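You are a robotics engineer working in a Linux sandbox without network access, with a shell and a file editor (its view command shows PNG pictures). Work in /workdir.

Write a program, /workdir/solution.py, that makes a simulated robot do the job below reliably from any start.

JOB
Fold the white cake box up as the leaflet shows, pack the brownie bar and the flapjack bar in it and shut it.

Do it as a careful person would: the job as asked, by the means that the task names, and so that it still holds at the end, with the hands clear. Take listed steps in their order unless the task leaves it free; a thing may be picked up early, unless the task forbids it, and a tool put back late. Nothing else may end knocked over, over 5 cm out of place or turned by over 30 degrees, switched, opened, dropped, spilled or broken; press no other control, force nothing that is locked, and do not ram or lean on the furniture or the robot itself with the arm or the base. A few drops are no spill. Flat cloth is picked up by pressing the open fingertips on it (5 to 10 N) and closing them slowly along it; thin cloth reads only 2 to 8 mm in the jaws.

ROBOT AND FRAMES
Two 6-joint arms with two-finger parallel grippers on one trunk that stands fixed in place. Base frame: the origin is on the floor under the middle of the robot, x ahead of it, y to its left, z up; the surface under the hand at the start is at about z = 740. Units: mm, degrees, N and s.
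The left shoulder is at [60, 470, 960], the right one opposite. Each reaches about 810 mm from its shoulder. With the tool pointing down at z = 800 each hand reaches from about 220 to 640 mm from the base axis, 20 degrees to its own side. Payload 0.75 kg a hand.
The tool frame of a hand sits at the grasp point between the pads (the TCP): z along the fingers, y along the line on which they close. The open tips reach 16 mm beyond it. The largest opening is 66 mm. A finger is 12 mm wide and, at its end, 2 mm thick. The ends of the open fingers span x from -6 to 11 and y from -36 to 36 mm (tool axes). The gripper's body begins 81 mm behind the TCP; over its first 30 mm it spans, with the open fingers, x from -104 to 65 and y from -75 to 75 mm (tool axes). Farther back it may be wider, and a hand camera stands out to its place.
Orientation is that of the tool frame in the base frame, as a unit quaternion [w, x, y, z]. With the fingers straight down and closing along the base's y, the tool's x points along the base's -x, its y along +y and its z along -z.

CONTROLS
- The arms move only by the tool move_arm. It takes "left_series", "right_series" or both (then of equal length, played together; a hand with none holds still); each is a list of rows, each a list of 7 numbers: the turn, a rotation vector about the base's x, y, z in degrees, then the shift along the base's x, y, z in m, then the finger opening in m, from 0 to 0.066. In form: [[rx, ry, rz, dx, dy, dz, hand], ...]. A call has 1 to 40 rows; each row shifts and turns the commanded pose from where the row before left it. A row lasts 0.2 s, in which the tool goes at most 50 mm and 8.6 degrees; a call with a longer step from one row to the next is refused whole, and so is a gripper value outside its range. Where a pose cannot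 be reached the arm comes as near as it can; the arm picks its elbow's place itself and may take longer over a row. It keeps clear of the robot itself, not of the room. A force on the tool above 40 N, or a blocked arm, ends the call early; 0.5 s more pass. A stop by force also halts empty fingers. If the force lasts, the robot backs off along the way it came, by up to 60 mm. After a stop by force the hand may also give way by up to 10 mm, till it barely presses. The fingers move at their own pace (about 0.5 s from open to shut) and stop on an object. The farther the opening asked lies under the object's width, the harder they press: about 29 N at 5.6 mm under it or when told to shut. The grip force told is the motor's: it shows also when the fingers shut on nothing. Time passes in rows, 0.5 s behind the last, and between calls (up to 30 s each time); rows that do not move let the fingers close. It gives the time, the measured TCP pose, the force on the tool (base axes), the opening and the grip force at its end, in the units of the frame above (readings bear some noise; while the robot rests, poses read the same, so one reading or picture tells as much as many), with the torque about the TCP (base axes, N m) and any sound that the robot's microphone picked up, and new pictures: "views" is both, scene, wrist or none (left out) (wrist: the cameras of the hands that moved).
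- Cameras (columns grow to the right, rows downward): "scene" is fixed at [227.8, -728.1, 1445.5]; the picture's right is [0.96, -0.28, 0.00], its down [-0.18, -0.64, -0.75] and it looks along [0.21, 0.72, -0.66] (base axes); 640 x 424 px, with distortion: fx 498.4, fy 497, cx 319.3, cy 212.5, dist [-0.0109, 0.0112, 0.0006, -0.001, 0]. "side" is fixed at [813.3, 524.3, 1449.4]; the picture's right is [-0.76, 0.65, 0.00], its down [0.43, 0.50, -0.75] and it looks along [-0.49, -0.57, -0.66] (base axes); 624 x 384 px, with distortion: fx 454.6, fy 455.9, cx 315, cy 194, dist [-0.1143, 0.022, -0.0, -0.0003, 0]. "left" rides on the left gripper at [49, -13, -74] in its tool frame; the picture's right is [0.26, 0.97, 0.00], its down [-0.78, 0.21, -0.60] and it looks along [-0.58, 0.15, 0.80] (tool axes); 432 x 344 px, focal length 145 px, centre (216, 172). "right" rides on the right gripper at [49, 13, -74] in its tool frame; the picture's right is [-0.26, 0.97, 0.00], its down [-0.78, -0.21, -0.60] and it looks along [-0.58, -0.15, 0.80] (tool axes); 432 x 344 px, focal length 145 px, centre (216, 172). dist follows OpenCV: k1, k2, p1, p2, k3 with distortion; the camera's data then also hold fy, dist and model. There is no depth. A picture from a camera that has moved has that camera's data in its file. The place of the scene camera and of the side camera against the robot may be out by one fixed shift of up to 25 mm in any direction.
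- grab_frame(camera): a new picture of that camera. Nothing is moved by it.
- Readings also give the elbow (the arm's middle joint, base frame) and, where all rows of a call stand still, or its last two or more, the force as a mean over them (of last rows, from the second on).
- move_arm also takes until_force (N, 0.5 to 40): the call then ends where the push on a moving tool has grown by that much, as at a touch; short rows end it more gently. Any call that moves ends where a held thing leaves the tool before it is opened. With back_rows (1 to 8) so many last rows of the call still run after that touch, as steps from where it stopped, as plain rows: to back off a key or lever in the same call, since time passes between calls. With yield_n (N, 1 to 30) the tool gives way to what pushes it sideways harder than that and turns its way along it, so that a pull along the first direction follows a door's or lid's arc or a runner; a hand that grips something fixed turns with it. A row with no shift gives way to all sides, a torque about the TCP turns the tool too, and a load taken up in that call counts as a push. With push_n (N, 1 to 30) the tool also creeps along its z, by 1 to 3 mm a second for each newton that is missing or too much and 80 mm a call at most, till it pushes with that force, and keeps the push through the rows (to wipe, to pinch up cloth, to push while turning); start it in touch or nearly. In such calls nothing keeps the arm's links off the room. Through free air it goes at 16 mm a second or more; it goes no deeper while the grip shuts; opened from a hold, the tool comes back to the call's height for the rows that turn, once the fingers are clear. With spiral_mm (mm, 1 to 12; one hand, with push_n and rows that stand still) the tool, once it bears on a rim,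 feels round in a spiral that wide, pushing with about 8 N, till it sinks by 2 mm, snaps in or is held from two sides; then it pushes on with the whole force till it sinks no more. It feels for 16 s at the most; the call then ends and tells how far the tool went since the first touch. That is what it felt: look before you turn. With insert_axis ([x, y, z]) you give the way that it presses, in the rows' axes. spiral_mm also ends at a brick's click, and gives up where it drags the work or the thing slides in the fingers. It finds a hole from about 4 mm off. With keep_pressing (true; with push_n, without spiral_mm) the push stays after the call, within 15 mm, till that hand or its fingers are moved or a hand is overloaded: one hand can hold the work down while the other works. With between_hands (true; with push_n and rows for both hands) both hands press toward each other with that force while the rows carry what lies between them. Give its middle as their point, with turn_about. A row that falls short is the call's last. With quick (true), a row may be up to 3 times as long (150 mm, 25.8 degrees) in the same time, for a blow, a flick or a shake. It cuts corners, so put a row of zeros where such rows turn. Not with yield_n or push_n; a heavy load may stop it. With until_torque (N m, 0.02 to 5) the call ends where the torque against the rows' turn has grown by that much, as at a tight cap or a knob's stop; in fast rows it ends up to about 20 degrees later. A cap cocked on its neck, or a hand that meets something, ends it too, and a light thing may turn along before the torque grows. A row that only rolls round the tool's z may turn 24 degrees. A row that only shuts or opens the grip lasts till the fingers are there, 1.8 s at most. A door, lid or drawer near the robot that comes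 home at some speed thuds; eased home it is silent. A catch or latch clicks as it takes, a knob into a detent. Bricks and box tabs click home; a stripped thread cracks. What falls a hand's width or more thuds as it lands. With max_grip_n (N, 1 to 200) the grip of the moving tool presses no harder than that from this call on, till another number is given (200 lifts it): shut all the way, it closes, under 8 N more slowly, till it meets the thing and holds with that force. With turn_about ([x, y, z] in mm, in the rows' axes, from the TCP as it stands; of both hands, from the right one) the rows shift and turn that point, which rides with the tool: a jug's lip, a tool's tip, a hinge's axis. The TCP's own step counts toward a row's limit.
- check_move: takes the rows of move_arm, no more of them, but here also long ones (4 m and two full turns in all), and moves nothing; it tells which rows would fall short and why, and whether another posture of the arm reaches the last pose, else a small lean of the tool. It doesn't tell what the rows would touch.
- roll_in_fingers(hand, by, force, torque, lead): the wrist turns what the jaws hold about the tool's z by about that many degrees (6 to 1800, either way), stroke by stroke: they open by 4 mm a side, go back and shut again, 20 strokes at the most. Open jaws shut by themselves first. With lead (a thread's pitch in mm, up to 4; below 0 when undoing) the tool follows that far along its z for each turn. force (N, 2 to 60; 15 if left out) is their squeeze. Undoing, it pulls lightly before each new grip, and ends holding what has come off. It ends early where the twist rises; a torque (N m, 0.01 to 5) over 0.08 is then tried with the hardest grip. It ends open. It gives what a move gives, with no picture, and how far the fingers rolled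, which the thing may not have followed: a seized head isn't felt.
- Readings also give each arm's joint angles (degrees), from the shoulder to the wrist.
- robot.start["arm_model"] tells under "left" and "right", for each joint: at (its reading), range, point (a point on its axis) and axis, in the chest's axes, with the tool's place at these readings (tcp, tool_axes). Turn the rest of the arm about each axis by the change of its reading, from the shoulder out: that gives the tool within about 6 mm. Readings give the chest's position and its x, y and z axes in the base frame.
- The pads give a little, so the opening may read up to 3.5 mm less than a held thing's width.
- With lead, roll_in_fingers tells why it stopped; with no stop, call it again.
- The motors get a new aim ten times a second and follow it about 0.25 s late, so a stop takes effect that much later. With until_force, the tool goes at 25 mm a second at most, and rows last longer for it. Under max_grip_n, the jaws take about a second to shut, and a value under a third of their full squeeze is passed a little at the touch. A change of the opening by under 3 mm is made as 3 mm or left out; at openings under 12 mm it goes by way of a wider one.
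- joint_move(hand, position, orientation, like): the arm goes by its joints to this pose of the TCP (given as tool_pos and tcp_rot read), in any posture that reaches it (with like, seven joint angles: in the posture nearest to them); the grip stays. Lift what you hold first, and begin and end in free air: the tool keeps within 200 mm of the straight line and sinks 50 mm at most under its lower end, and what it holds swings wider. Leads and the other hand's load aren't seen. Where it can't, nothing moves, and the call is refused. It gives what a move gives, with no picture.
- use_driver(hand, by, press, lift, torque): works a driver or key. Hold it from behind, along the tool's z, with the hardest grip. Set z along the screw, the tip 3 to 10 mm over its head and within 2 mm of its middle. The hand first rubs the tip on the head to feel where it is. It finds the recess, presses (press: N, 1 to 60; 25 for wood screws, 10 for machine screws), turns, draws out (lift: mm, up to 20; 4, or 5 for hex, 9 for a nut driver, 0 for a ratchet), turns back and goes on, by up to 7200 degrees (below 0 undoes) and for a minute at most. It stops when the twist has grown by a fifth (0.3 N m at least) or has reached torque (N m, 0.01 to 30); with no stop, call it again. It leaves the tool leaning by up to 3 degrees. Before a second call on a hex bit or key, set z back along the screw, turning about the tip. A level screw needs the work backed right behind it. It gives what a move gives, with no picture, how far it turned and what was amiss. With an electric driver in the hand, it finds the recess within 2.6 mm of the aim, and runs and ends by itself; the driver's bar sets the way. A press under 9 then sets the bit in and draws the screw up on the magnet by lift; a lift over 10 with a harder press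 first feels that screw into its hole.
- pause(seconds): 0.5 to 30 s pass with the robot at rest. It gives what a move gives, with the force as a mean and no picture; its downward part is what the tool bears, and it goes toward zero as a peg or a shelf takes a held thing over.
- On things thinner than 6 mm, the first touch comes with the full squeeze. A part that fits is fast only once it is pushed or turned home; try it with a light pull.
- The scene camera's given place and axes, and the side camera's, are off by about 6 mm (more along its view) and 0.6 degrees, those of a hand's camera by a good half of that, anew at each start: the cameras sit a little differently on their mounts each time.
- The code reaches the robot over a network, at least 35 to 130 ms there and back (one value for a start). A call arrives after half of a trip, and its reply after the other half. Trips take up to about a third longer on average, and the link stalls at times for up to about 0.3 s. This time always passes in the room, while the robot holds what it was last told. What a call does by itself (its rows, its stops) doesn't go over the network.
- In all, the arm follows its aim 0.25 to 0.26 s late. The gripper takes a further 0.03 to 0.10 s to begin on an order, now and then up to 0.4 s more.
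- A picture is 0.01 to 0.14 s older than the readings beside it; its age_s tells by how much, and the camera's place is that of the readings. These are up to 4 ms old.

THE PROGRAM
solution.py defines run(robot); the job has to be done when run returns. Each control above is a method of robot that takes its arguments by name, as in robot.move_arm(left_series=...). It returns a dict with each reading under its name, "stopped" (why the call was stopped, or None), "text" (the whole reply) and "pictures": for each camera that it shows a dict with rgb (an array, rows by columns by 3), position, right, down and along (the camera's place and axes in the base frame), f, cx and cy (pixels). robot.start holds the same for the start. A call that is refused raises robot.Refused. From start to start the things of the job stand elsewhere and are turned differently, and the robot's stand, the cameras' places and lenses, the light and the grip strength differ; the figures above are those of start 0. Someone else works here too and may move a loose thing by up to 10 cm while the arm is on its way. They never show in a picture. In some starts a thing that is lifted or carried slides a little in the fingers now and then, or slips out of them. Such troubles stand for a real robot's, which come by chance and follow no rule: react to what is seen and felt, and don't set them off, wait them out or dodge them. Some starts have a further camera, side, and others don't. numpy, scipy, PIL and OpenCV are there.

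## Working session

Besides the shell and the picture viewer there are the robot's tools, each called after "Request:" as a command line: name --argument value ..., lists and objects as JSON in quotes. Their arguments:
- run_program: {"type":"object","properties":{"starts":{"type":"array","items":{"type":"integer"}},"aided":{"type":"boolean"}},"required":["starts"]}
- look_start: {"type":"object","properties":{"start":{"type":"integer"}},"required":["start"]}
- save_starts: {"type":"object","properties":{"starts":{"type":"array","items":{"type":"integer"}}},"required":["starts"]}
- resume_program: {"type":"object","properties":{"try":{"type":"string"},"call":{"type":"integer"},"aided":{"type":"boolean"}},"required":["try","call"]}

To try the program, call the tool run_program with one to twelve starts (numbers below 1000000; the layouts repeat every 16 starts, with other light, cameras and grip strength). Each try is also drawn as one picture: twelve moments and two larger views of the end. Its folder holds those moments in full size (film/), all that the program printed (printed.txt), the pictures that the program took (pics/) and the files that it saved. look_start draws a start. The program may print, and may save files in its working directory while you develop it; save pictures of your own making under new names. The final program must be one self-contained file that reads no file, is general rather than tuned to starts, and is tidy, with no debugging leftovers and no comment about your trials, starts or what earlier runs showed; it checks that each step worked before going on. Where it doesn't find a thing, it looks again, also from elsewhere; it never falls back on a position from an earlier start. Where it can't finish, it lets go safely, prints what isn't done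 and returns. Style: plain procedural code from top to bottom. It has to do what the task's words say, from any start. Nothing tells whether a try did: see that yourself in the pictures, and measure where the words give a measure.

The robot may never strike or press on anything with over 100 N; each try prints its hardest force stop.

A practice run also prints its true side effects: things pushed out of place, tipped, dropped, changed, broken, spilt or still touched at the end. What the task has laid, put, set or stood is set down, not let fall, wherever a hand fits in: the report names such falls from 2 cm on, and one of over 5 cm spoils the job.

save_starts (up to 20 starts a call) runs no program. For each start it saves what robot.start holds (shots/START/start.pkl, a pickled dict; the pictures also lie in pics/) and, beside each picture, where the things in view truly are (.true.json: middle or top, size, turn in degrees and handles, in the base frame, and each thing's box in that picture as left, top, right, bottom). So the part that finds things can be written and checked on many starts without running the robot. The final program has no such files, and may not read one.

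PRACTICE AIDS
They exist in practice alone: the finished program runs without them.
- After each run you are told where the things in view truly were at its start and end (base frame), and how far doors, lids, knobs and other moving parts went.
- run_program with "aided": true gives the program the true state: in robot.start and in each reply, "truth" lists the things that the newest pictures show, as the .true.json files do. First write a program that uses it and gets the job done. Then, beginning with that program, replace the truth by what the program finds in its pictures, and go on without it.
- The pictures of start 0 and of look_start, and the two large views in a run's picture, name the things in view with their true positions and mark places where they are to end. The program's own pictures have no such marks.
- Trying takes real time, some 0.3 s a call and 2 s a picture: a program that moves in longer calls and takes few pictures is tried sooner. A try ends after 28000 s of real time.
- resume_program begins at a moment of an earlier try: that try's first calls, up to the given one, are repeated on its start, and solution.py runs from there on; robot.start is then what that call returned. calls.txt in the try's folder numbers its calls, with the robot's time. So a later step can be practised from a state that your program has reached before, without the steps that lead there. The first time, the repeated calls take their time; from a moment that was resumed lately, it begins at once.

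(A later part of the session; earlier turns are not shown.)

```bash
cd /workdir && ls && cat b2.sh && wc -l src/*.py && cat src/4fold.py
```

```text
CAL.pkl
__pycache__
b.sh
b2.sh
ba.py
cal.py
calfix.py
core.py
d.sh
d1.py
d2.py
d2o.py
d3.py
d4.py
d5.py
d6.py
d7.py
dev.py
dev2.py
dr.py
dry.py
exp
exp_lift.py
exp_lift2.py
exp_lift3.py
exp_lift4.py
exp_lift5.py
exp_lift6.py
fit0.py
fits.pkl
geo.py
half.npy
job1.py
job2.py
job2_old.py
job3.py
job3_old.py
job3_pre.py
job4.py
job5.py
kin.py
lay.py
lay2.py
leaf.py
lg.py
lg2.py
lib0.py
mk.sh
mont.py
off.py
out.sh
pickposes.py
pics
plot.py
poses.pkl
rect.py
runs
s2.sh
shots
show.sh
solution.py
src
src_068
src_076
src_087
src_101
src_118
src_125
st.py
start0
sum.sh
t1.py
t10.py
t11.py
t12.py
t13.py
t14.py
t15.py
t16.py
t17.py
t18.py
t19.py
t2.py
t20.py
t21.py
t22.py
t23.py
t24.py
t25.py
t26.py
t27.py
t28.py
t29.py
t3.py
t30.py
t31.py
t32.py
t5.py
t6.py
t7.py
t8.py
t9.py
tips.py
tipsdev.py
tl.py
tl2.py
tl3.py
top.py
trk.py
trk2.py
trk3.py
trk4.py
v
vis.py
vis_old.py
#!/bin/bash
# b2.sh [exp]: build the final program, or the program with the harness and an experiment
cd /workdir; cat src/*.py > solution.py
if [ -n "$1" ]; then n=$(wc -l < solution.py); { echo "HARNESS = $n; HARNESS_END = $((n + 1 + $(wc -l < dev2.py)))"; cat dev2.py; echo "$1"; } >> solution.py; fi
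python3 -m py_compile solution.py; python3 -m pyflakes solution.py 2>/dev/null | head
  352 src/1core.py
  367 src/2vis.py
  302 src/3bars.py
  471 src/4fold.py
   63 src/5run.py
 1555 total


# ---------------------------------------------------------------- flaps

# For each flap: the point of its crease at which it is lifted, and its length from there.
FLAPS = {("side", -1): ((-81.5, -55), 53.5), ("side", 1): ((81.5, -55), 53.5), "inner": ((0, 146.3), 52.5),
         ("wing", -1): ((-77.1, -245), 45.3), ("wing", 1): ((77.1, -245), 45.3), "flap": ((0, -303), 44.9)}


def hold(hand, along, lean=0.65):
    """Keep the card down with the shut fingertips, at this place on its middle line."""
    if state[hand]["push"].any() and np.linalg.norm(tip_of(hand) - to_base(state["box"], (0, along, 0))) < 20:
        return
    z, y = ((0.1, -lean, -1), -ALONG_X) if hand == "left" else ((0, lean, -1), ALONG_X)
    let_go(hand)
    travel(hand, at((0, along, 16), z, y))
    locate_box()
    move(**{hand: at((0, along, 16), z, y)})
    settle(hand, within=2, tries=1)
    move(**{hand: at((0, along, 2), z, y)}, step=4, free=False)
    press_down(hand)


def lift_flap(name):
    """Pin the card beside a crease with one fingertip, take the flat flap's edge on the other pad, and tip the hand.

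    The hand lands with its weight on the outer tip, which slides along the table to the edge as the tilt is eased."""
    (hinge, length), outward, shift = FLAPS[name], PANELS[name][1], np.zeros(3)
    hand, pin, angle = ("left", 4.5, 33.5) if name == "inner" else ("right", min(12.0, 61 - length), 36.5)
    y, wide = ALONG_Y if outward[1] else -ALONG_X, length + pin + 5
    tilt = state["tilts"].get(name, 2.35 + 0.1 * pin + 0.15 * outward[0])
    # The joints' friction adds to the press at a near flap and takes from it at a far one.
    light, firm = 18 + 4 * outward[0], 25 + 5 * outward[0]

    def fingers(tipped, height, opening, press=0.0, width=None):
        z = DOWN + np.tan(np.radians(tipped)) * outward
        p, R, _ = at([*hinge, height] - pin * outward, z, y, width or opening, -np.sign(outward @ y))
        return p + shift, R, opening, press * DOWN

    def pinch(tipped, press, opening=length - 8):
        return fingers(tipped, 2, opening, press, length + pin * np.cos(np.radians(tipped)))

    def inner_tip():
        return from_base(state["box"], tip_of(hand)) @ outward - state[hand]["width"] / 2

    if hand == "right":
        rest("left")
    travel(hand, fingers(-tilt, 25, wide), 70)
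    locate_box()
    move(**{hand: fingers(-tilt, 14, wide)})
    for _ in range(4):
        settle(hand)
        move(**{hand: [fingers(-tilt, 2, wide), fingers(-tilt, 2, wide, light)]}, step=4, free=False)
        off = (miss_of(hand) + shift) * [1, 1, 0]
        if abs(off @ place_of(state["box"])[1] @ outward) < 2:
            break
        shift -= 0.8 * off
        move(**{hand: [fingers(-tilt, 3, wide), fingers(-tilt, 14, wide)]}, step=4, free=False)
    else:
        return False
    landed = inner_tip()
    move(**{hand: [pinch(a - tilt, light) for a in (0, 0, *np.linspace(0, 1.6, 14))]}, free=False, max_grip_n=6)
    skidded = inner_tip() - landed > pin / 2 + 2
    tipping = [pinch(a, light) for a in (-1, 0, 1, 2.5)] + [pinch(a, firm) for a in np.linspace(4, angle, 10)]
    squeeze = move(**{hand: tipping}, free=False, max_grip_n=9)[hand + "_grip_force"]
    with contextlib.suppress(Slipped):
        bear(hand, 8)
    easing = [pinch(angle, 8, state[hand]["width"] + 3), fingers(angle, 3, wide - 4, 4), fingers(angle, 10, wide)]
    move(**{hand: easing}, step=8, free=False, max_grip_n=200)
    move(**{hand: fingers(angle / 2, 70, 66)}, step=15)
    state["folds"][name] = 17 if squeeze > 3 else 5
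    if squeeze > 3 or locate_box(name) > 10:
        return True
    state["tilts"][name] = np.clip(tilt + (-0.5 if skidded else 0.4), 1.5, 5.0)
    return False


def pad_by(hinge, outward, y, opening=66, tilt=5.0):
    """Waypoints for the pad of an open hand beside a flap: by distance outward from its hinge, height and push."""
    def pad(distance, height, push=(0, 0)):
        z = DOWN - np.tan(np.radians(tilt)) * outward
        pose = at([*hinge, height] + distance * outward, z, y, opening, np.sign(outward @ y))
        return *pose, place_of(state["box"])[1] @ (push[0] * outward - push[1] * DOWN)

    return pad


def fold_over(pad, length, angle, push):
    """Catch the lifted edge of a flap on the right pad, lead it over to an angle and let the crease set there."""
    def over(a, force):
        c, s = np.cos(np.radians(a)), np.sin(np.radians(a))
        return pad((length - 9) * c + 1.5 * s, 1.5 + (length - 9) * s - 1.5 * c, (-force * s, force * c))

    travel("right", pad(length + 8, 14), 75)
    move(right=[pad(length + 8, 1), pad(length - 2, 1)], step=8, free=False)
    arc = [over(a, max(0, a - 70) / 18) for a in (10, 25, 45, 70, 90, 105, 125, 140) if a < angle - 8]
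    move(right=arc + [over(angle - 8, push)], step=5, free=False)
    dwell(2)
    move(right=over(angle, push), step=2, free=False)
    dwell()
    move(right=[over(angle - 20, 0), over(angle - 55, 0), pad(35, length + 15)], step=10)


def fold_flap(name):
    """Bend a side or a lid wing so far that it springs back to square.

    The lid's flap is bent less: its spring against the front wall is what keeps the lid shut."""
    (hinge, length), outward = FLAPS[name], PANELS[name][1]
    enough = 55 if name == "flap" else 80
    if locate_box(name) < enough:
        if state["folds"][name] < 12 and state["attempt"] and not lift_flap(name):
            return False
        if name == "flap":
            hold("left", -185, 0.55)
            fold_over(pad_by(hinge, outward, ALONG_Y, 25, 35), length, 115, 3)
        elif name[0] == "wing":
            hold("left", -185, 0.55)
            fold_over(pad_by((hinge[0], -268), outward, ALONG_X), length, 152 - 3 * outward[0], 7)
        else:
            hold("left", 35)
            fold_over(pad_by(hinge, outward, ALONG_X), length, 158, 7)
            state["folds"].update({("ear", name[1], end): -32 for end in (-1, 1)})
        locate_box(name)
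    return state["folds"][name] >= enough


# ---------------------------------------------------------------- ears

def fold_ear(side, end):
    """Sweep an ear round with the inner finger, well past square, while the outer finger backs the side wall."""
    def fingers(inner, outer, along, height, lean=0.8):
        z = (-0.012 * max(0, inner - 105) * (side < 0), -lean * end, -1)
        return at((side * (inner + outer) / 2, end * (83.2 + along), height), z, -end * ALONG_X, outer - inner)

    def sweep(a, outer=0, lean=0.8):
        across, along = 45 * np.sin(np.radians(a)), 45 * np.cos(np.radians(a))
        inner = 82.7 - across + 1.5 * np.sign(along)
        return fingers(inner, max(inner, outer), along + 7, 13 + across * (0.12 if a <= 90 else 0.08), lean)

    hand, name = "left" if end > 0 else "right", ("ear", side, end)
    hold(*(("right", -25) if end > 0 else ("left", 100)))
    travel(hand, fingers(130, 130, 95, 45), 90)
    locate_box()
    move(**{hand: [fingers(130, 130, 72, 15), fingers(130, 130, 46, 13)]}, step=10)
    to_square = [sweep(-10), sweep(10), sweep(30, 70), sweep(50, 92), sweep(70, 99), sweep(88, 99, 0.55)]
    beyond = [sweep(a, outer, 0.3) for a, outer in ((105, 96), (120, 88), (135, 85), (149 if end > 0 else 157, 85))]
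    move(**{hand: to_square}, step=8, free=False)
    brush(hand, beyond, step=6)
    dwell()
    move(**{hand: [fingers(inner, 85, -30, 15, 0.3) for inner in (47, 38, 29, 20, 17, 17)]}, free=False)
    reply = move(**{hand: [fingers(22, 88, -33, 25, 0.3), fingers(24, 90, -30, 75, 0.3)]}, step=15, views="wrist")
    state["folds"][name] = read_ear(views_in(reply)[0], name)
    return state["folds"][name] >= 80 - 2 * state["attempt"]


# ---------------------------------------------------------------- the front wall

ROLLING_X = 40      # the left hand rolls the wall off its middle, which leaves the right hand room on its top


def jaws(lower, upper, x=0, press=0):
    """Waypoint of the left hand with its two fingertips at these (Y, Z) of the box frame."""
    across = np.subtract(lower, upper)
    pose = at((x, *np.add(lower, upper) / 2), (0, across[1], -across[0]), (0, *across), np.linalg.norm(across))
    return *pose, press * DOWN


def raise_front():
    """Get a finger under the inner wall's lifted edge and lead the front wall up against the ears."""
    if locate_box("front") < 20:
        hold("right", -25)
        if state["attempt"] and not lift_flap("inner"):
            return False
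        pad = pad_by((0, 86.7), ALONG_Y, ALONG_Y, 52, 45)
        travel("left", pad(125, 35), 70)
        move(left=pad(122, 6), step=10, free=False)
        move(left=[pad(103, 4), pad(99, 14)], step=6, free=False)
        arc = ((93, 25), (90, 40), (88, 55), (88, 70), (88, 85), (88, 95))
        move(left=[pad(r * np.cos(np.radians(a)), r * np.sin(np.radians(a))) for r, a in arc], step=10, free=False)
        dwell(3)
        move(left=[pad(40, 85), pad(90, 90), pad(125, 90)], step=15)
        locate_box("front")
    return state["folds"]["front"] >= 20


def astride(y, height, tilt=0, opening=0):
    """Waypoint of the left fingers on both sides of the rolled wall."""
    return at((ROLLING_X, y, height), (0, np.tan(np.radians(tilt)), -1), ALONG_Y, opening)


def pinch_wall():
    """Squeeze the inner wall flat against the front wall."""
    for _ in range(6):
        grip("left", 0)
        move(left=astride(82, 15, -2), degrees=2, free=False)
        if state["left"]["width"] < 11:
            break
        grip("left", 45)
        move(left=astride(81, 14, 10, 45), free=False)
    if not 5 < state["left"]["width"] < 11:
        raise Failed("the inner wall doesn't lie against the front wall")


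def stroke_down(y):
    """Let the pads slide down the pinched wall, which drags its tabs into their slots."""
    grip("left", 0, 12)
    move(left=[(*astride(y, 12), 20 * DOWN), (*astride(y, 5), 24 * DOWN)], step=2, free=False)
    bear("left", 6)


def seat_tabs():
    """Draw the inner wall down, with the right hand pressing on its top, till the tabs click; let the creases set so."""
    def rim(x, y, height, press=0.0):
        z = (0.8, 0.35, -1)
        return *at((x, y, height), z, np.cross(ALONG_Y, z)), press * DOWN

    bear("right", 6)
    stroke_down(83)
    let_go("right")
    wall, aside = from_base(state["box"], tip_of("left"))[1], rim(-120, -10, 110)
    travel("right", aside)
    move(right=rim(-62, wall - 3, 70), step=15)
    settle("right", within=1.5)
    move(right=[rim(-62, wall - 3, 57), rim(-62, wall - 3, 55, 20)], step=4, free=False)
    press_down("right", 34)
    grip("left", 16)
    for _ in range(3):
        if state["clicks"] >= 2:
            break
        move(left=astride(wall, 28, 0, 16), step=8, free=False)
        grip("left", 0)
        stroke_down(wall)
        grip("left", 16)
    grip("left", 25)
    move(left=raised(state["left"]["goal"], 80), step=15)
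    dwell()
    let_go("right")
    move(right=aside, step=15)


def roll_front():
    """Stand the front wall up with one finger, roll its top and the inner wall over the ears with the other, and lock it."""
    def rising(angle, opening):
        angle, tilt = np.radians([angle, 48])
        upper = np.array([86.7 + 94 * np.cos(angle), 1.5 + 94 * np.sin(angle)])
        return jaws(upper + opening * np.array([np.cos(tilt), -np.sin(tilt)]), upper, ROLLING_X)

    if state["attempt"] and locate_box("front", "top", "inner") < 70:
        state["clicks"] = 0
    hold("right", -25)
    if state["attempt"] and state["folds"]["top"] + state["folds"]["inner"] > 58:
        # The wall leans out with its top already hooked over, so the lower finger keeps low and close to it.
        travel("left", jaws((160, 32), (133, 90), ROLLING_X), 80)
        path = [(108, 32, 83, 90), (87, 40, 64, 92), (85, 40, 55, 72), (84, 36, 49, 56), (85, 29, 48, 37)]
    else:
        travel("left", jaws((205.1, 69.9), (205, 70), ROLLING_X), 70)
        move(left=jaws((185.1, 54.9), (185, 55), ROLLING_X), step=15)
        move(left=[rising(35, 0.1), rising(55, 15), rising(70, 35), rising(85, 55)], step=10, free=False)
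        path = [(110, 55, 68, 95), (98, 46, 52, 85), (95, 38, 42, 70), (94, 32, 39, 53), (94, 26, 44, 34)]
    for tips in path + [(92, 24, 50, 29), (91, 22, 56, 25), (91, 19, 63, 21), (90, 16, 70, 17)]:
        brush("left", [jaws(tips[:2], tips[2:], ROLLING_X)], step=6, degrees=4)
    brush("left", [(*astride(y, 14), 5 * DOWN) for y in (80, 82)], step=6, degrees=5, max_grip_n=4)
    state["folds"].update(front=90, top=90, inner=90)
    pinch_wall()
    seat_tabs()
    rest(*HANDS)
    rolled = locate_box("front", "top", "inner") > 78 and state["folds"]["top"] + state["folds"]["inner"] > 130
    return rolled and (state["clicks"] >= 2 or state["attempt"] >= 4)


# ---------------------------------------------------------------- sliding the half-folded box

def on_front(height, opening=0.0, tipped=0.0):
    """Waypoint of the left fingers astride the front wall, with the box tipped over its front edge."""
    R = turn([-np.radians(tipped), 0, 0])
    return at([0, 88.2, 0] + R @ [0, -4.8, height], R @ DOWN, ALONG_Y, opening)


def take_front(height, force):
    """Grip the rolled front wall with the left hand."""
    travel("left", on_front(75, 40), 90)
    locate_box()
    move(left=on_front(75, 40))
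    settle("left", within=2)
    move(left=on_front(height, 40), step=10)
    if not 5 < grip("left", 0, force) < 13:
        raise Failed("the front wall isn't between the fingers")


def shift_box(place):
    """Take the box by its rolled front wall and slide it to a place."""
    take_front(30, 15)
    state["box"] = place.copy()
    move(left=on_front(30), step=10, degrees=3)
    settle("left", within=2)
    grip("left", 40)
    move(left=on_front(90, 40), step=15)


def draw_box(place):
    """Slide the box to a place with a hand that holds it down."""
    hand, along = ("right", -25) if "front" in state["folds"] else ("left", 100)
    hold(hand, along)
    shift, (p, R) = np.array([*(place - state["box"])[:2], 0]), state[hand]["goal"]
    shift, force = shift + 6 * unit(shift), 8 * unit(shift) + 20 * DOWN     # the card trails the command
    move(**{hand: [(p, R, None, force), (p + shift, R, None, force), (p + shift, R, None, 20 * DOWN)]}, step=10, free=False)
    state["box"] = state["box"] + [*(tip_of(hand) - p - R @ TIP)[:2], 0]


def place_box(slack):
    """Bring the box to the place for the present part of the work, unless it lies there or its lid is already over."""
    place, degrees = state[state["part"]], 4 + slack / 2 if state["part"] == "lid" else 90
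    if not lies_at(place, 14 + slack, degrees):
        rest(*HANDS)
        if state["part"] != "lid":
            draw_box(place)
        elif "back" not in state["folds"] or locate_box("back", "lid") < 60:
            shift_box(place)
        rest(*HANDS)
        locate_box()
    return lies_at(place, 14 + slack, degrees)


def move_on(part):
    """Go over to the next part of the work, with the bars out of its way."""
    clear_bars()
    state["part"] = part
    return place_box(2 * state["attempt"])


# ---------------------------------------------------------------- the back wall and the lid

FROM_BEHIND = (0, 1, -1)    # the right fingers' direction when they work on the lid's outside


def on_panel(name, point, **folds):
    """Where a point of the flat blank lies in the box frame with some creases at other angles."""
    origin, axes = folded(BASE, {**state["folds"], **folds})[name]
    return origin + axes @ point - [0, 0, TABLE]


def raise_back():
    """Lead the back wall up to square by the lid's flap, then lay the lid out again for its wings to be folded.

    The back ears are nudged in first: the wall would wedge under one that stood out."""
    def fingers(back, lid, opening, finger):
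        point = on_panel("flap", (0, -325, 1.5 + 2.5 * finger), back=back, lid=lid)
        return at(np.maximum(point, [0, -400, 1 + 0.7 * opening * (finger > 0)]), FROM_BEHIND, ALONG_Y, opening, finger)

    def below(y, height):
        return at((0, y, height), FROM_BEHIND, ALONG_Y, 40, -1)

    if state["attempt"] and locate_box("flap") < 10 and not lift_flap("flap"):
        return False
    hold("left", 0)
    nudges = [at((x, y, 28), FROM_BEHIND, ALONG_Y) for x in (-48, 48) for y in (-112, -62, -112)]
    travel("right", nudges[0], 90)
    move(right=nudges, step=10, free=False)
    travel("right", below(-360, 25), 75)
    move(right=[below(-358, 5), below(-336, 3)], step=8, free=False)
    for back in (4, 10, 20, 30, 40, 50, 60, 70, 80, 90):
        move(right=fingers(back, min(20 + state["attempt"], 0.7 * back), 40, -1), step=12, free=False)
    risen = locate_box("back", "lid") > 70
    way_down = [fingers(70, 12, 40, -1), fingers(55, 8, 40, -1)] + [fingers(a, 0, 40, 1) for a in (45, 35, 25, 15)]
    move(right=way_down, step=25, free=False)
    move(right=[fingers(8, 0, 16, 1), fingers(0, 0, 16, 1)], step=10, free=False)
    state["folds"].update(back=1, lid=0)
    dwell()
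    hold("left", -185, 0.55)
    move(right=[below(-330, 2), below(-365, 4), below(-375, 50)], step=15, free=False)
    return risen


def behind_lid(back, lid, along=70.0):
    """Waypoint of the shut right fingertips on the outside of the lid."""
    return at(on_panel("lid", (0, -139.7 - along, -2), back=back, lid=lid), FROM_BEHIND, -ALONG_X)


def stand_lid():
    """Tip the box forward to get a finger under its lid, and set the back wall's crease so that the lid stays up."""
    rest(*HANDS)
    if locate_box("back", "lid") < 28:
        travel("right", at((0, -345, 15), FROM_BEHIND, -ALONG_X), 100)
        settle("right", within=2)
        take_front(25, 20)
        move(left=[on_front(25, 0, a) for a in (5, 10, 15, 20)], degrees=3, free=False)
        move(right=at((0, -275, 8), FROM_BEHIND, -ALONG_X), step=12, free=False)
        move(left=[on_front(25, 0, a) for a in (15, 10, 5, 0)], degrees=3, free=False)
        for arc in ((15, 25, 35, 45), (55, 65, 75, 85, 92)):
            move(right=[behind_lid(a, min(20, 0.5 * a), 135) for a in arc], step=15, free=False)
        dwell()
        move(right=[behind_lid(a, 8, 135) for a in (75, 60, 45, 30, 20)], step=20, free=False)
        grip("left", 40)
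        move(left=on_front(90, 40), right=drawn_back("right"), step=15)
        rest(*HANDS)
        locate_box("back", "lid")
    return state["folds"]["back"] >= 28


def lies_in_box(pose):
    return np.abs(from_base(state["box"], to_base(pose, BAR_OUTLINE))[:, :2]).max() < 88


def pack(name, along):
    """Lay a bar across the box's floor at this place."""
    views = views_in(rest(*HANDS, views="both"))
    locate_box()
    pose = find_bar(name, views)
    if not lies_in_box(pose):
        spot = np.array([*to_base(state["box"], (0, along, 0))[:2], state["box"][2] + 90])
        carry_bar(name, pose, [spot], CARD, 72)
    score, pose = search_bar(overlook(state["box"]), name, state["box"], CARD)
    return score > 0.4 and lies_in_box(pose)


def lead_lid():
    """With the left fingers on the rim, push the back wall up and the lid over till its flap nears the front wall."""
    def rim(y, height, press=0.0):
        return *at((0, y, height), (0.1, -1, -1), -ALONG_X), press * DOWN

    travel("left", rim(84, 70), 110)
    locate_box()
    move(left=rim(84, 70))
    settle("left", within=2)
    move(left=[rim(84, 58), rim(84, 56, 12)], step=4, free=False)
    travel("right", behind_lid(20, 0, 120), 120)
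    move(right=behind_lid(20, 0))
    settle("right", within=2)
    move(right=[behind_lid(a, min(20, 0.3 * a)) for a in (35, 45, 55, 65, 75, 85, 91)], step=20, free=False)
    for arc in ((30, 36), (42, 48), (55, 62)):
        move(right=[behind_lid(91, a) for a in arc], step=8, free=False)
    move(left=[rim(84, 58), rim(90, 62), rim(150, 90), rim(150, 150)], step=12, free=False)


def tuck_flap():
    """With the right fingers behind the box, pinch the flap in over the lid's corner and press the lid home."""
    def corner(lid, flap, gap=0.0):
        return jaws(on_panel("flap", (0, -334, -gap), back=89, lid=lid, flap=flap)[1:],
                    on_panel("lid", (0, -278, -gap), back=89, lid=lid)[1:])

    def behind(y, height):
        return at((0, y, height), FROM_BEHIND, -ALONG_X)

    p, R, opening, _ = corner(69, 70, 8)
    move(left=swing("left", (p - 25 * R[:, 2], R, opening)), right=behind_lid(91, 65), step=20)
    settle("left", within=1.5)
    move(left=corner(69, 70), step=5, free=False)
    move(right=[behind_lid(91, 55), behind(-104, 72), behind(-102, 36), behind(-91, 36)], step=10, free=False)
    for lid, flap in ((69, 82), (69, 93), (69, 104), (69, 116), (73, 116), (77, 116)):
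        move(left=corner(lid, flap), step=3, degrees=3, free=False)
    down = [jaws((82, 62), (46, 84)), jaws((83, 61), (48, 72)), jaws((82.5, 59), (50, 59))]
    move(left=down, step=3, degrees=3, free=False)
    move(left=jaws((82.5, 55), (50, 55), press=12), step=3, free=False)
    dwell()
    move(left=[jaws((82.5, 58), (50, 58)), jaws((82.5, 100), (50, 100))], right=[behind(-105, 40), behind(-130, 80)],
         step=8, free=False)


def is_shut():
    rest(*HANDS)
    return locate_box("back", "lid") + state["folds"]["lid"] > 172


def shut():
    if not is_shut():
        lead_lid()
        tuck_flap()
        state["folds"].update(back=88, lid=92, flap=87)
        dwell(5)
        return is_shut()
    return True
```

```bash
cd /workdir && cat src/1core.py
```

```text
"""Fold the white cake box, pack the brownie bar and the flapjack bar in it, and shut it."""

import contextlib
import itertools

import numpy as np
import cv2
from scipy.ndimage import map_coordinates
from scipy.spatial.transform import Rotation

# ---------------------------------------------------------------- geometry

HANDS = ("left", "right")
TABLE = 740.0
DOWN, ALONG_X, ALONG_Y = np.array([0, 0, -1.0]), np.array([1.0, 0, 0]), np.array([0, 1.0, 0])
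TIP = np.array([3.5, 0.0, 16.0])            # middle of the shut fingers' edge, tool frame
JOINTS = [0, 1, 3, 4, 5, 6]                 # the readings list a fixed joint too
STIFFNESS = np.array([200.0, 260, 230, 70, 150, 70])    # N m per radian at each joint
state = {}


class Failed(Exception):
    """A step could not be carried through."""


class Slipped(Failed):
    """A move ended because something left the fingers."""


def unit(v):
    v = np.asarray(v, float)
    return v / np.linalg.norm(v)


def turn(rotvec):
    return cv2.Rodrigues(np.asarray(rotvec, float))[0]


def rotvec(R):
    return Rotation.from_matrix(R).as_rotvec()


def frame(z, y):
    """Tool axes with the fingers along z, closing as nearly along y as can be."""
    z = unit(z)
    y = unit(y - z * np.dot(y, z))
    return np.column_stack([np.cross(y, z), y, z])


def read_pose(reply, hand):
    w, x, y, z = reply[hand + "_tcp_rot"]
    return np.array(reply[hand + "_tool_pos"], float), Rotation.from_quat([x, y, z, w]).as_matrix()


# ---------------------------------------------------------------- arm model

def forward(arm, q):
    """TCP, tool axes, joint points and joint axes at the joint angles q."""
    R, t, points, axes = np.eye(3), np.zeros(3), np.empty((6, 3)), np.empty((6, 3))
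    for i in range(6):
        points[i], axes[i] = R @ arm["point"][i] + t, R @ arm["axis"][i]
        R = R @ turn(arm["axis"][i] * (q[i] - arm["at"][i]))
        t = points[i] - R @ arm["point"][i]
    return R @ arm["tcp"] + t, R @ arm["axes"], points, axes


def inverse(arm, p, R, q):
    """Joint angles near q for a pose, and the distance that is left."""
    q, (low, high) = q.copy(), arm["range"].T
    for _ in range(40):
        p0, R0, points, axes = forward(arm, q)
        error = np.concatenate([p - p0, 200 * cv2.Rodrigues(R @ R0.T)[0].ravel()])
        if np.abs(error).max() < 0.01:
            break
        J = np.vstack([np.cross(axes, p0 - points).T, 200 * axes.T])
        while True:     # joints at the end of their range are left out, one by one
            step = np.linalg.solve(J.T @ J + np.eye(6), J.T @ error)
            blocked = np.abs(step) * np.where(step < 0, q <= low, q >= high)
            if blocked.max() < 1e-9:
                break
            J[:, blocked.argmax()] = 0
        q = np.clip(q + step * min(1, 0.4 / (np.abs(step).max() + 1e-12)), low, high)
    return q, np.linalg.norm(error)


def gravity(arm, q):
    """Rough torque of the arm's own weight at each joint, N m."""
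    p, R, points, axes = forward(arm, q)
    masses = ((1, 0.8, 0.3 * points[1] + 0.7 * points[2]), (2, 0.32, (points[2] + points[3]) / 2),
              (3, 0.41, 0.3 * points[3] + 0.7 * points[4]), (4, 0.12, (points[4] + points[5]) / 2),
              (5, 0.6, p + R @ [-20, 0, -105]))
    torque = np.zeros(6)
    for last, mass, at in masses:
        lever = at - points[:last + 1]
        torque[:last + 1] += 0.00981 * mass * (axes[:last + 1, 1] * lever[:, 0] - axes[:last + 1, 0] * lever[:, 1])
    return torque


def true_pose(arm, q, cal=None):
    """Where the TCP really is at the joint readings q.  cal: joint zeros, tilt and shift of the foot, camera mount."""
    cal = arm["cal"] if cal is None else cal
    p, R = forward(arm, q + np.radians(cal[:6]))[:2]
    tilt, foot = turn(np.radians(cal[6:9])), arm["point"][1]
    return foot + tilt @ (p - foot) + cal[9:12], tilt @ R


def joints_for(arm, p, R, q):
    """Joint readings at which the TCP really has this pose."""
    cal = arm["cal"]
    tilt, foot, zero = turn(np.radians(cal[6:9])), arm["point"][1], np.radians(cal[:6])
    q, left = inverse(arm, foot + tilt.T @ (p - foot - cal[9:12]), tilt.T @ R, q + zero)
    return q - zero, left


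def take_readings(reply):
    state["clicks"] += str(reply.get("heard")).count("click")
    for hand in HANDS:
        arm = state[hand]
        if hand + "_tool_pos" in reply:
            q = np.radians(np.array(reply[hand + "_joint angles"])[JOINTS])
            p, R = read_pose(reply, hand)
            for _ in range(2):
                p0, R0, points, axes = forward(arm, q)
                J = np.vstack([np.cross(axes, p0 - points).T, 80 * axes.T])
                q = q + np.linalg.solve(J.T @ J + 1500 * np.eye(6), J.T @ np.r_[p - p0, 80 * rotvec(R @ R0.T)])
            arm.update(q=q, width=reply[hand + "_width"], force=np.array(reply[hand + "_wrist_force"], float))
    return reply


def set_up(robot):
    state.clear()
    state.update(robot=robot, part=None, folds={}, tilts={}, clicks=0, attempt=0, firmness=1.0)
    start = robot.start
    chest = np.array([0, 0, round(start["chest position"][2])])
    for hand in HANDS:
        model = start["arm_model"][hand]
        state[hand] = {
            "at": np.radians(np.array(model["at"])[JOINTS]),
            "range": np.radians(np.array(model["range"])[JOINTS]),
            "point": np.array(model["point"])[JOINTS] + chest,
            "axis": np.array([unit(a) for a in np.array(model["axis"])[JOINTS]]),
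            "tcp": np.array(model["tcp"]) + chest,
            "axes": Rotation.from_matrix(np.array(model["tool_axes"]).T).as_matrix(),
            "cal": np.zeros(18),
            "lead": np.zeros((2, 6)),
            "astray": False,
            "opening": float(start[hand + "_width"])}
        state[hand]["range"][2, 0] = 0.35       # the elbow is never quite stretched
    take_readings(start)
    for hand in HANDS:
        take_as_idle(state[hand])


# ---------------------------------------------------------------- motion

def dead_band(arm, q):
    """How far the command has to lead each joint to move it down (row 0) and up (row 1)."""
    torque = gravity(arm, q)
    sag = -torque * [0, 0.21, 0.12, 0.5, 0.1, 0]
    friction = np.array([0.18, 0.45 + 0.1 * abs(torque[1]), 0.55, 0.2, 0.27, 0.25])
    return np.radians([sag - friction, sag + friction]) + arm["lead"]


def take_as_idle(arm):
    """Take the arm's command to be the one that just holds it where it is."""
    arm["lead"] -= arm["lead"].mean(0)
    arm.update(aim=arm["q"] + dead_band(arm, arm["q"]).mean(0), goal=true_pose(arm, arm["q"]), push=np.zeros(3))


def interpolate(hand, way, step, degrees):
    """Short steps from the hand's last goal through waypoints (position, axes, opening[, force of the fingertips])."""
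    arm = state[hand]
    (p0, R0), w0, f0, poses = arm["goal"], arm["opening"], arm["push"], []
    for p, R, w, *force in way:
        p, R, w = p0 if p is None else np.asarray(p, float), R0 if R is None else R, w0 if w is None else w
        f = np.asarray(force[0], float) if force else np.zeros(3)
        rv = rotvec(R @ R0.T)
        a, b = p0 + R0 @ TIP, p + R @ TIP
        n = int(max(np.linalg.norm(b - a) / step, np.degrees(np.linalg.norm(rv)) / degrees, np.linalg.norm(f - f0) / 8)) + 1
        for t in np.arange(1, n + 1) / n:
            Rt = turn(rv * t) @ R0
            poses.append((a + t * (b - a) - Rt @ TIP, Rt, w, f0 + t * (f - f0)))
        p0, R0, w0, f0 = p, R, w, f
    return poses


def force_lead(arm, q, force):
    """How far the command has to lead each joint for the fingertips to push with this force."""
    p, R, points, axes = forward(arm, q)
    return np.cross(axes, p + R @ TIP - points) @ force * state["firmness"] / 1000 / STIFFNESS


def rows_for(hand, poses):
    """move_arm rows that lead the joints through the poses, with their friction fed forward."""
    arm = state[hand]
    q, at, aim, rows = arm["q"], arm["q"].copy(), arm["aim"].copy(), []
    p0, R0 = forward(arm, aim)[:2]
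    way, push = np.zeros(6), arm["push"]
    for p, R, w, force in poses:
        q, left = joints_for(arm, p, R, q)
        if left > 3 + 0.4 * max(0, (p + R @ TIP)[2] - TABLE - 20):
            raise Failed("the %s hand can't reach %s" % (hand, np.round(p)))
        band = dead_band(arm, q) + force_lead(arm, q, force)
        moved = np.abs(q - at) > np.radians([0.04, 0.05, 0.08, 0.15, 0.1, 0.2])
        urged = np.where(moved, q - at, force_lead(arm, q, force - push))
        driven = np.abs(urged) > 0.0006
        way = np.where(driven, np.sign(urged), way)
        at, push = np.where(moved, q, at), force
        aim = np.where(driven, q + np.where(way > 0, band[1], band[0]), np.clip(aim, at + band[0], at + band[1]))
        p1, R1 = forward(arm, aim)[:2]
        rv = np.degrees(rotvec(R1 @ R0.T))
        n = int(max(np.linalg.norm(p1 - p0) / 48, np.linalg.norm(rv) / 8.4)) + 1
        rows += [[*(rv / n).tolist(), *((p1 - p0) / n / 1000).tolist(), min(66.0, max(0.0, float(w))) / 1000]] * n
        p0, R0 = p1, R1
    return rows, {"aim": aim, "wanted": q, "way": way, "goal": poses[-1][:2], "opening": poses[-1][2],
                  "push": poses[-1][3]}


def send(series, **options):
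    """Play rows.  A stop leaves both arms idle where they are; what follows it presses less firmly."""
    reply = take_readings(state["robot"].move_arm(**{hand + "_series": rows for hand, rows in series.items()}, **options))
    if reply["stopped"] or "out of reach" in reply["text"]:
        for hand in HANDS:
            take_as_idle(state[hand])
            state[hand]["astray"] = True
        why = reply["stopped"] or "a row was out of reach"
        if "left the tool" in why:
            raise Slipped(why)
        state["firmness"] = max(0.5, state["firmness"] - 0.15)
        raise Failed(why)
    return reply


def move(left=None, right=None, step=25.0, degrees=6.0, free=True, views=None, **options):
    """Move the hands through their waypoints; in free air the friction estimate learns from the result."""
    series, plans = {}, {}
    for hand, way in (("left", left), ("right", right)):
        if way is not None:
            way = [way] if isinstance(way, tuple) else way
            series[hand], plans[hand] = rows_for(hand, interpolate(hand, way, step, degrees))
    count = max(len(rows) for rows in series.values()) + 1
    for rows in series.values():
        rows += [[0.0] * 6 + [rows[-1][6]]] * (count - len(rows))
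    for first in range(0, count, 40):
        if views and first + 40 >= count:
            options["views"] = views
        reply = send({hand: rows[first:first + 40] for hand, rows in series.items()}, **options)
    for hand, plan in plans.items():
        arm = state[hand]
        arm.update(plan)
        if free and arm["astray"]:
            arm["aim"], arm["astray"] = arm["aim"] + arm["q"] - plan["wanted"], False
        elif free:
            miss = np.clip(plan["wanted"] - arm["q"], -0.03, 0.03)
            arm["lead"] += miss * np.where(plan["way"] == [[-1], [1]], 0.8, 0.4) * (plan["way"] != 0)
    return reply


def shift_aim(hand, aim, push):
    """Take the command to these joint angles while the fingertips rest on something."""
    arm = state[hand]
    (p0, R0), (p1, R1) = forward(arm, arm["aim"])[:2], forward(arm, aim)[:2]
    row = [*(np.degrees(rotvec(R1 @ R0.T)) / 4).tolist(), *((p1 - p0) / 4000).tolist(), float(arm["opening"]) / 1000]
    send({hand: [row] * 4})
    arm.update(aim=aim, goal=true_pose(arm, arm["q"]), push=push)


def bear(hand, force):
    """Let the fingertips push down with this force on what they touch, beyond the joints' friction."""
    arm = state[hand]
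    lead, band = force_lead(arm, arm["q"], force * DOWN), dead_band(arm, arm["q"])
    shift_aim(hand, arm["q"] + lead + band.mean(0) + np.clip(lead / 0.003, -1, 1) * (band[1] - band[0]) / 2, force * DOWN)


def press_down(hand, force=24):
    """Push down till this force is read, friction included; so a push can come close to the force stop and stay under it."""
    arm = state[hand]
    for _ in range(3):
        lacking = (force * DOWN + arm["force"]) * [0.35, 0.35, 0.8]
        shift_aim(hand, arm["aim"] + force_lead(arm, arm["q"], lacking), force * DOWN)


def brush(hand, way, **options):
    """Move along the card that the other hand holds down; go on if the jaws nip it in passing and lose it again."""
    for rest_of_way in (way, way[-1], way[-1], way[-1]):
        with contextlib.suppress(Slipped):
            return move(**{hand: rest_of_way}, free=False, **options)
        press_down(HANDS[hand == "left"])
    raise Failed("the card keeps catching in the jaws")


def grip(hand, opening, force=200):
    """Set the opening and the limit of the squeeze; returns the width reached."""
    state[hand]["opening"] = opening
    return send({hand: [[0.0] * 6 + [opening / 1000]] * 2}, max_grip_n=force)[hand + "_width"]


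def dwell(seconds=7.0):
    """Wait; a crease that is kept bent meanwhile sets."""
    take_readings(state["robot"].pause(seconds=seconds))


def tip_of(hand):
    p, R = true_pose(state[hand], state[hand]["q"])
    return p + R @ TIP


def miss_of(hand):
    p, R = state[hand]["goal"]
    return tip_of(hand) - (p + R @ TIP)


def settle(*hands, within=1.2, tries=4):
    """Repeat the last goal till the fingertips are on it."""
    for _ in range(tries):
        off = [hand for hand in hands if np.linalg.norm(miss_of(hand)) > within]
        if not off:
            break
        move(**{hand: (None, None, None) for hand in off})


def posture(hand, pose):
    """Joint angles for a pose with the wrist bent the usual way, or None if it is out of reach."""
    arm = state[hand]
    for roll in (0.0, 2.0, -2.0):
        q, left = joints_for(arm, *pose[:2], np.array([0.9, 0.4, 1.3, 0.0, 1.0, roll]))
        if left < 0.5 and q[4] > 0.15 and abs(q[3]) < 2.4 and abs(q[5]) < 2.95:
            return q
    return None


def swing(hand, pose, start=None):
    """Waypoints that take the arm to a pose by its joints."""
    arm = state[hand]
    q0 = joints_for(arm, *(start or arm["goal"])[:2], arm["q"])[0]
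    q1 = posture(hand, pose)
    if q1 is None:
        raise Failed("the %s hand can't reach %s" % (hand, np.round(pose[0])))
    count = int(np.abs(q1 - q0).max() / 0.1) + 1
    return [(*true_pose(arm, q0 + (q1 - q0) * (i + 1) / count), pose[2]) for i in range(count)]


def raised(pose, height):
    """The pose with its fingertips at least this high over the table."""
    p, R = pose[:2]
    return p + [0, 0, max(0.0, TABLE + height - (p + R @ TIP)[2])], R, pose[2] if len(pose) > 2 else None


def travel(hand, pose, height=110.0, **options):
    """Go up to a safe height, across, and down to the pose."""
    up = raised(state[hand]["goal"], height)
    return move(**{hand: [up] + swing(hand, raised(pose, height), up) + [pose]}, step=35, degrees=8, **options)
```

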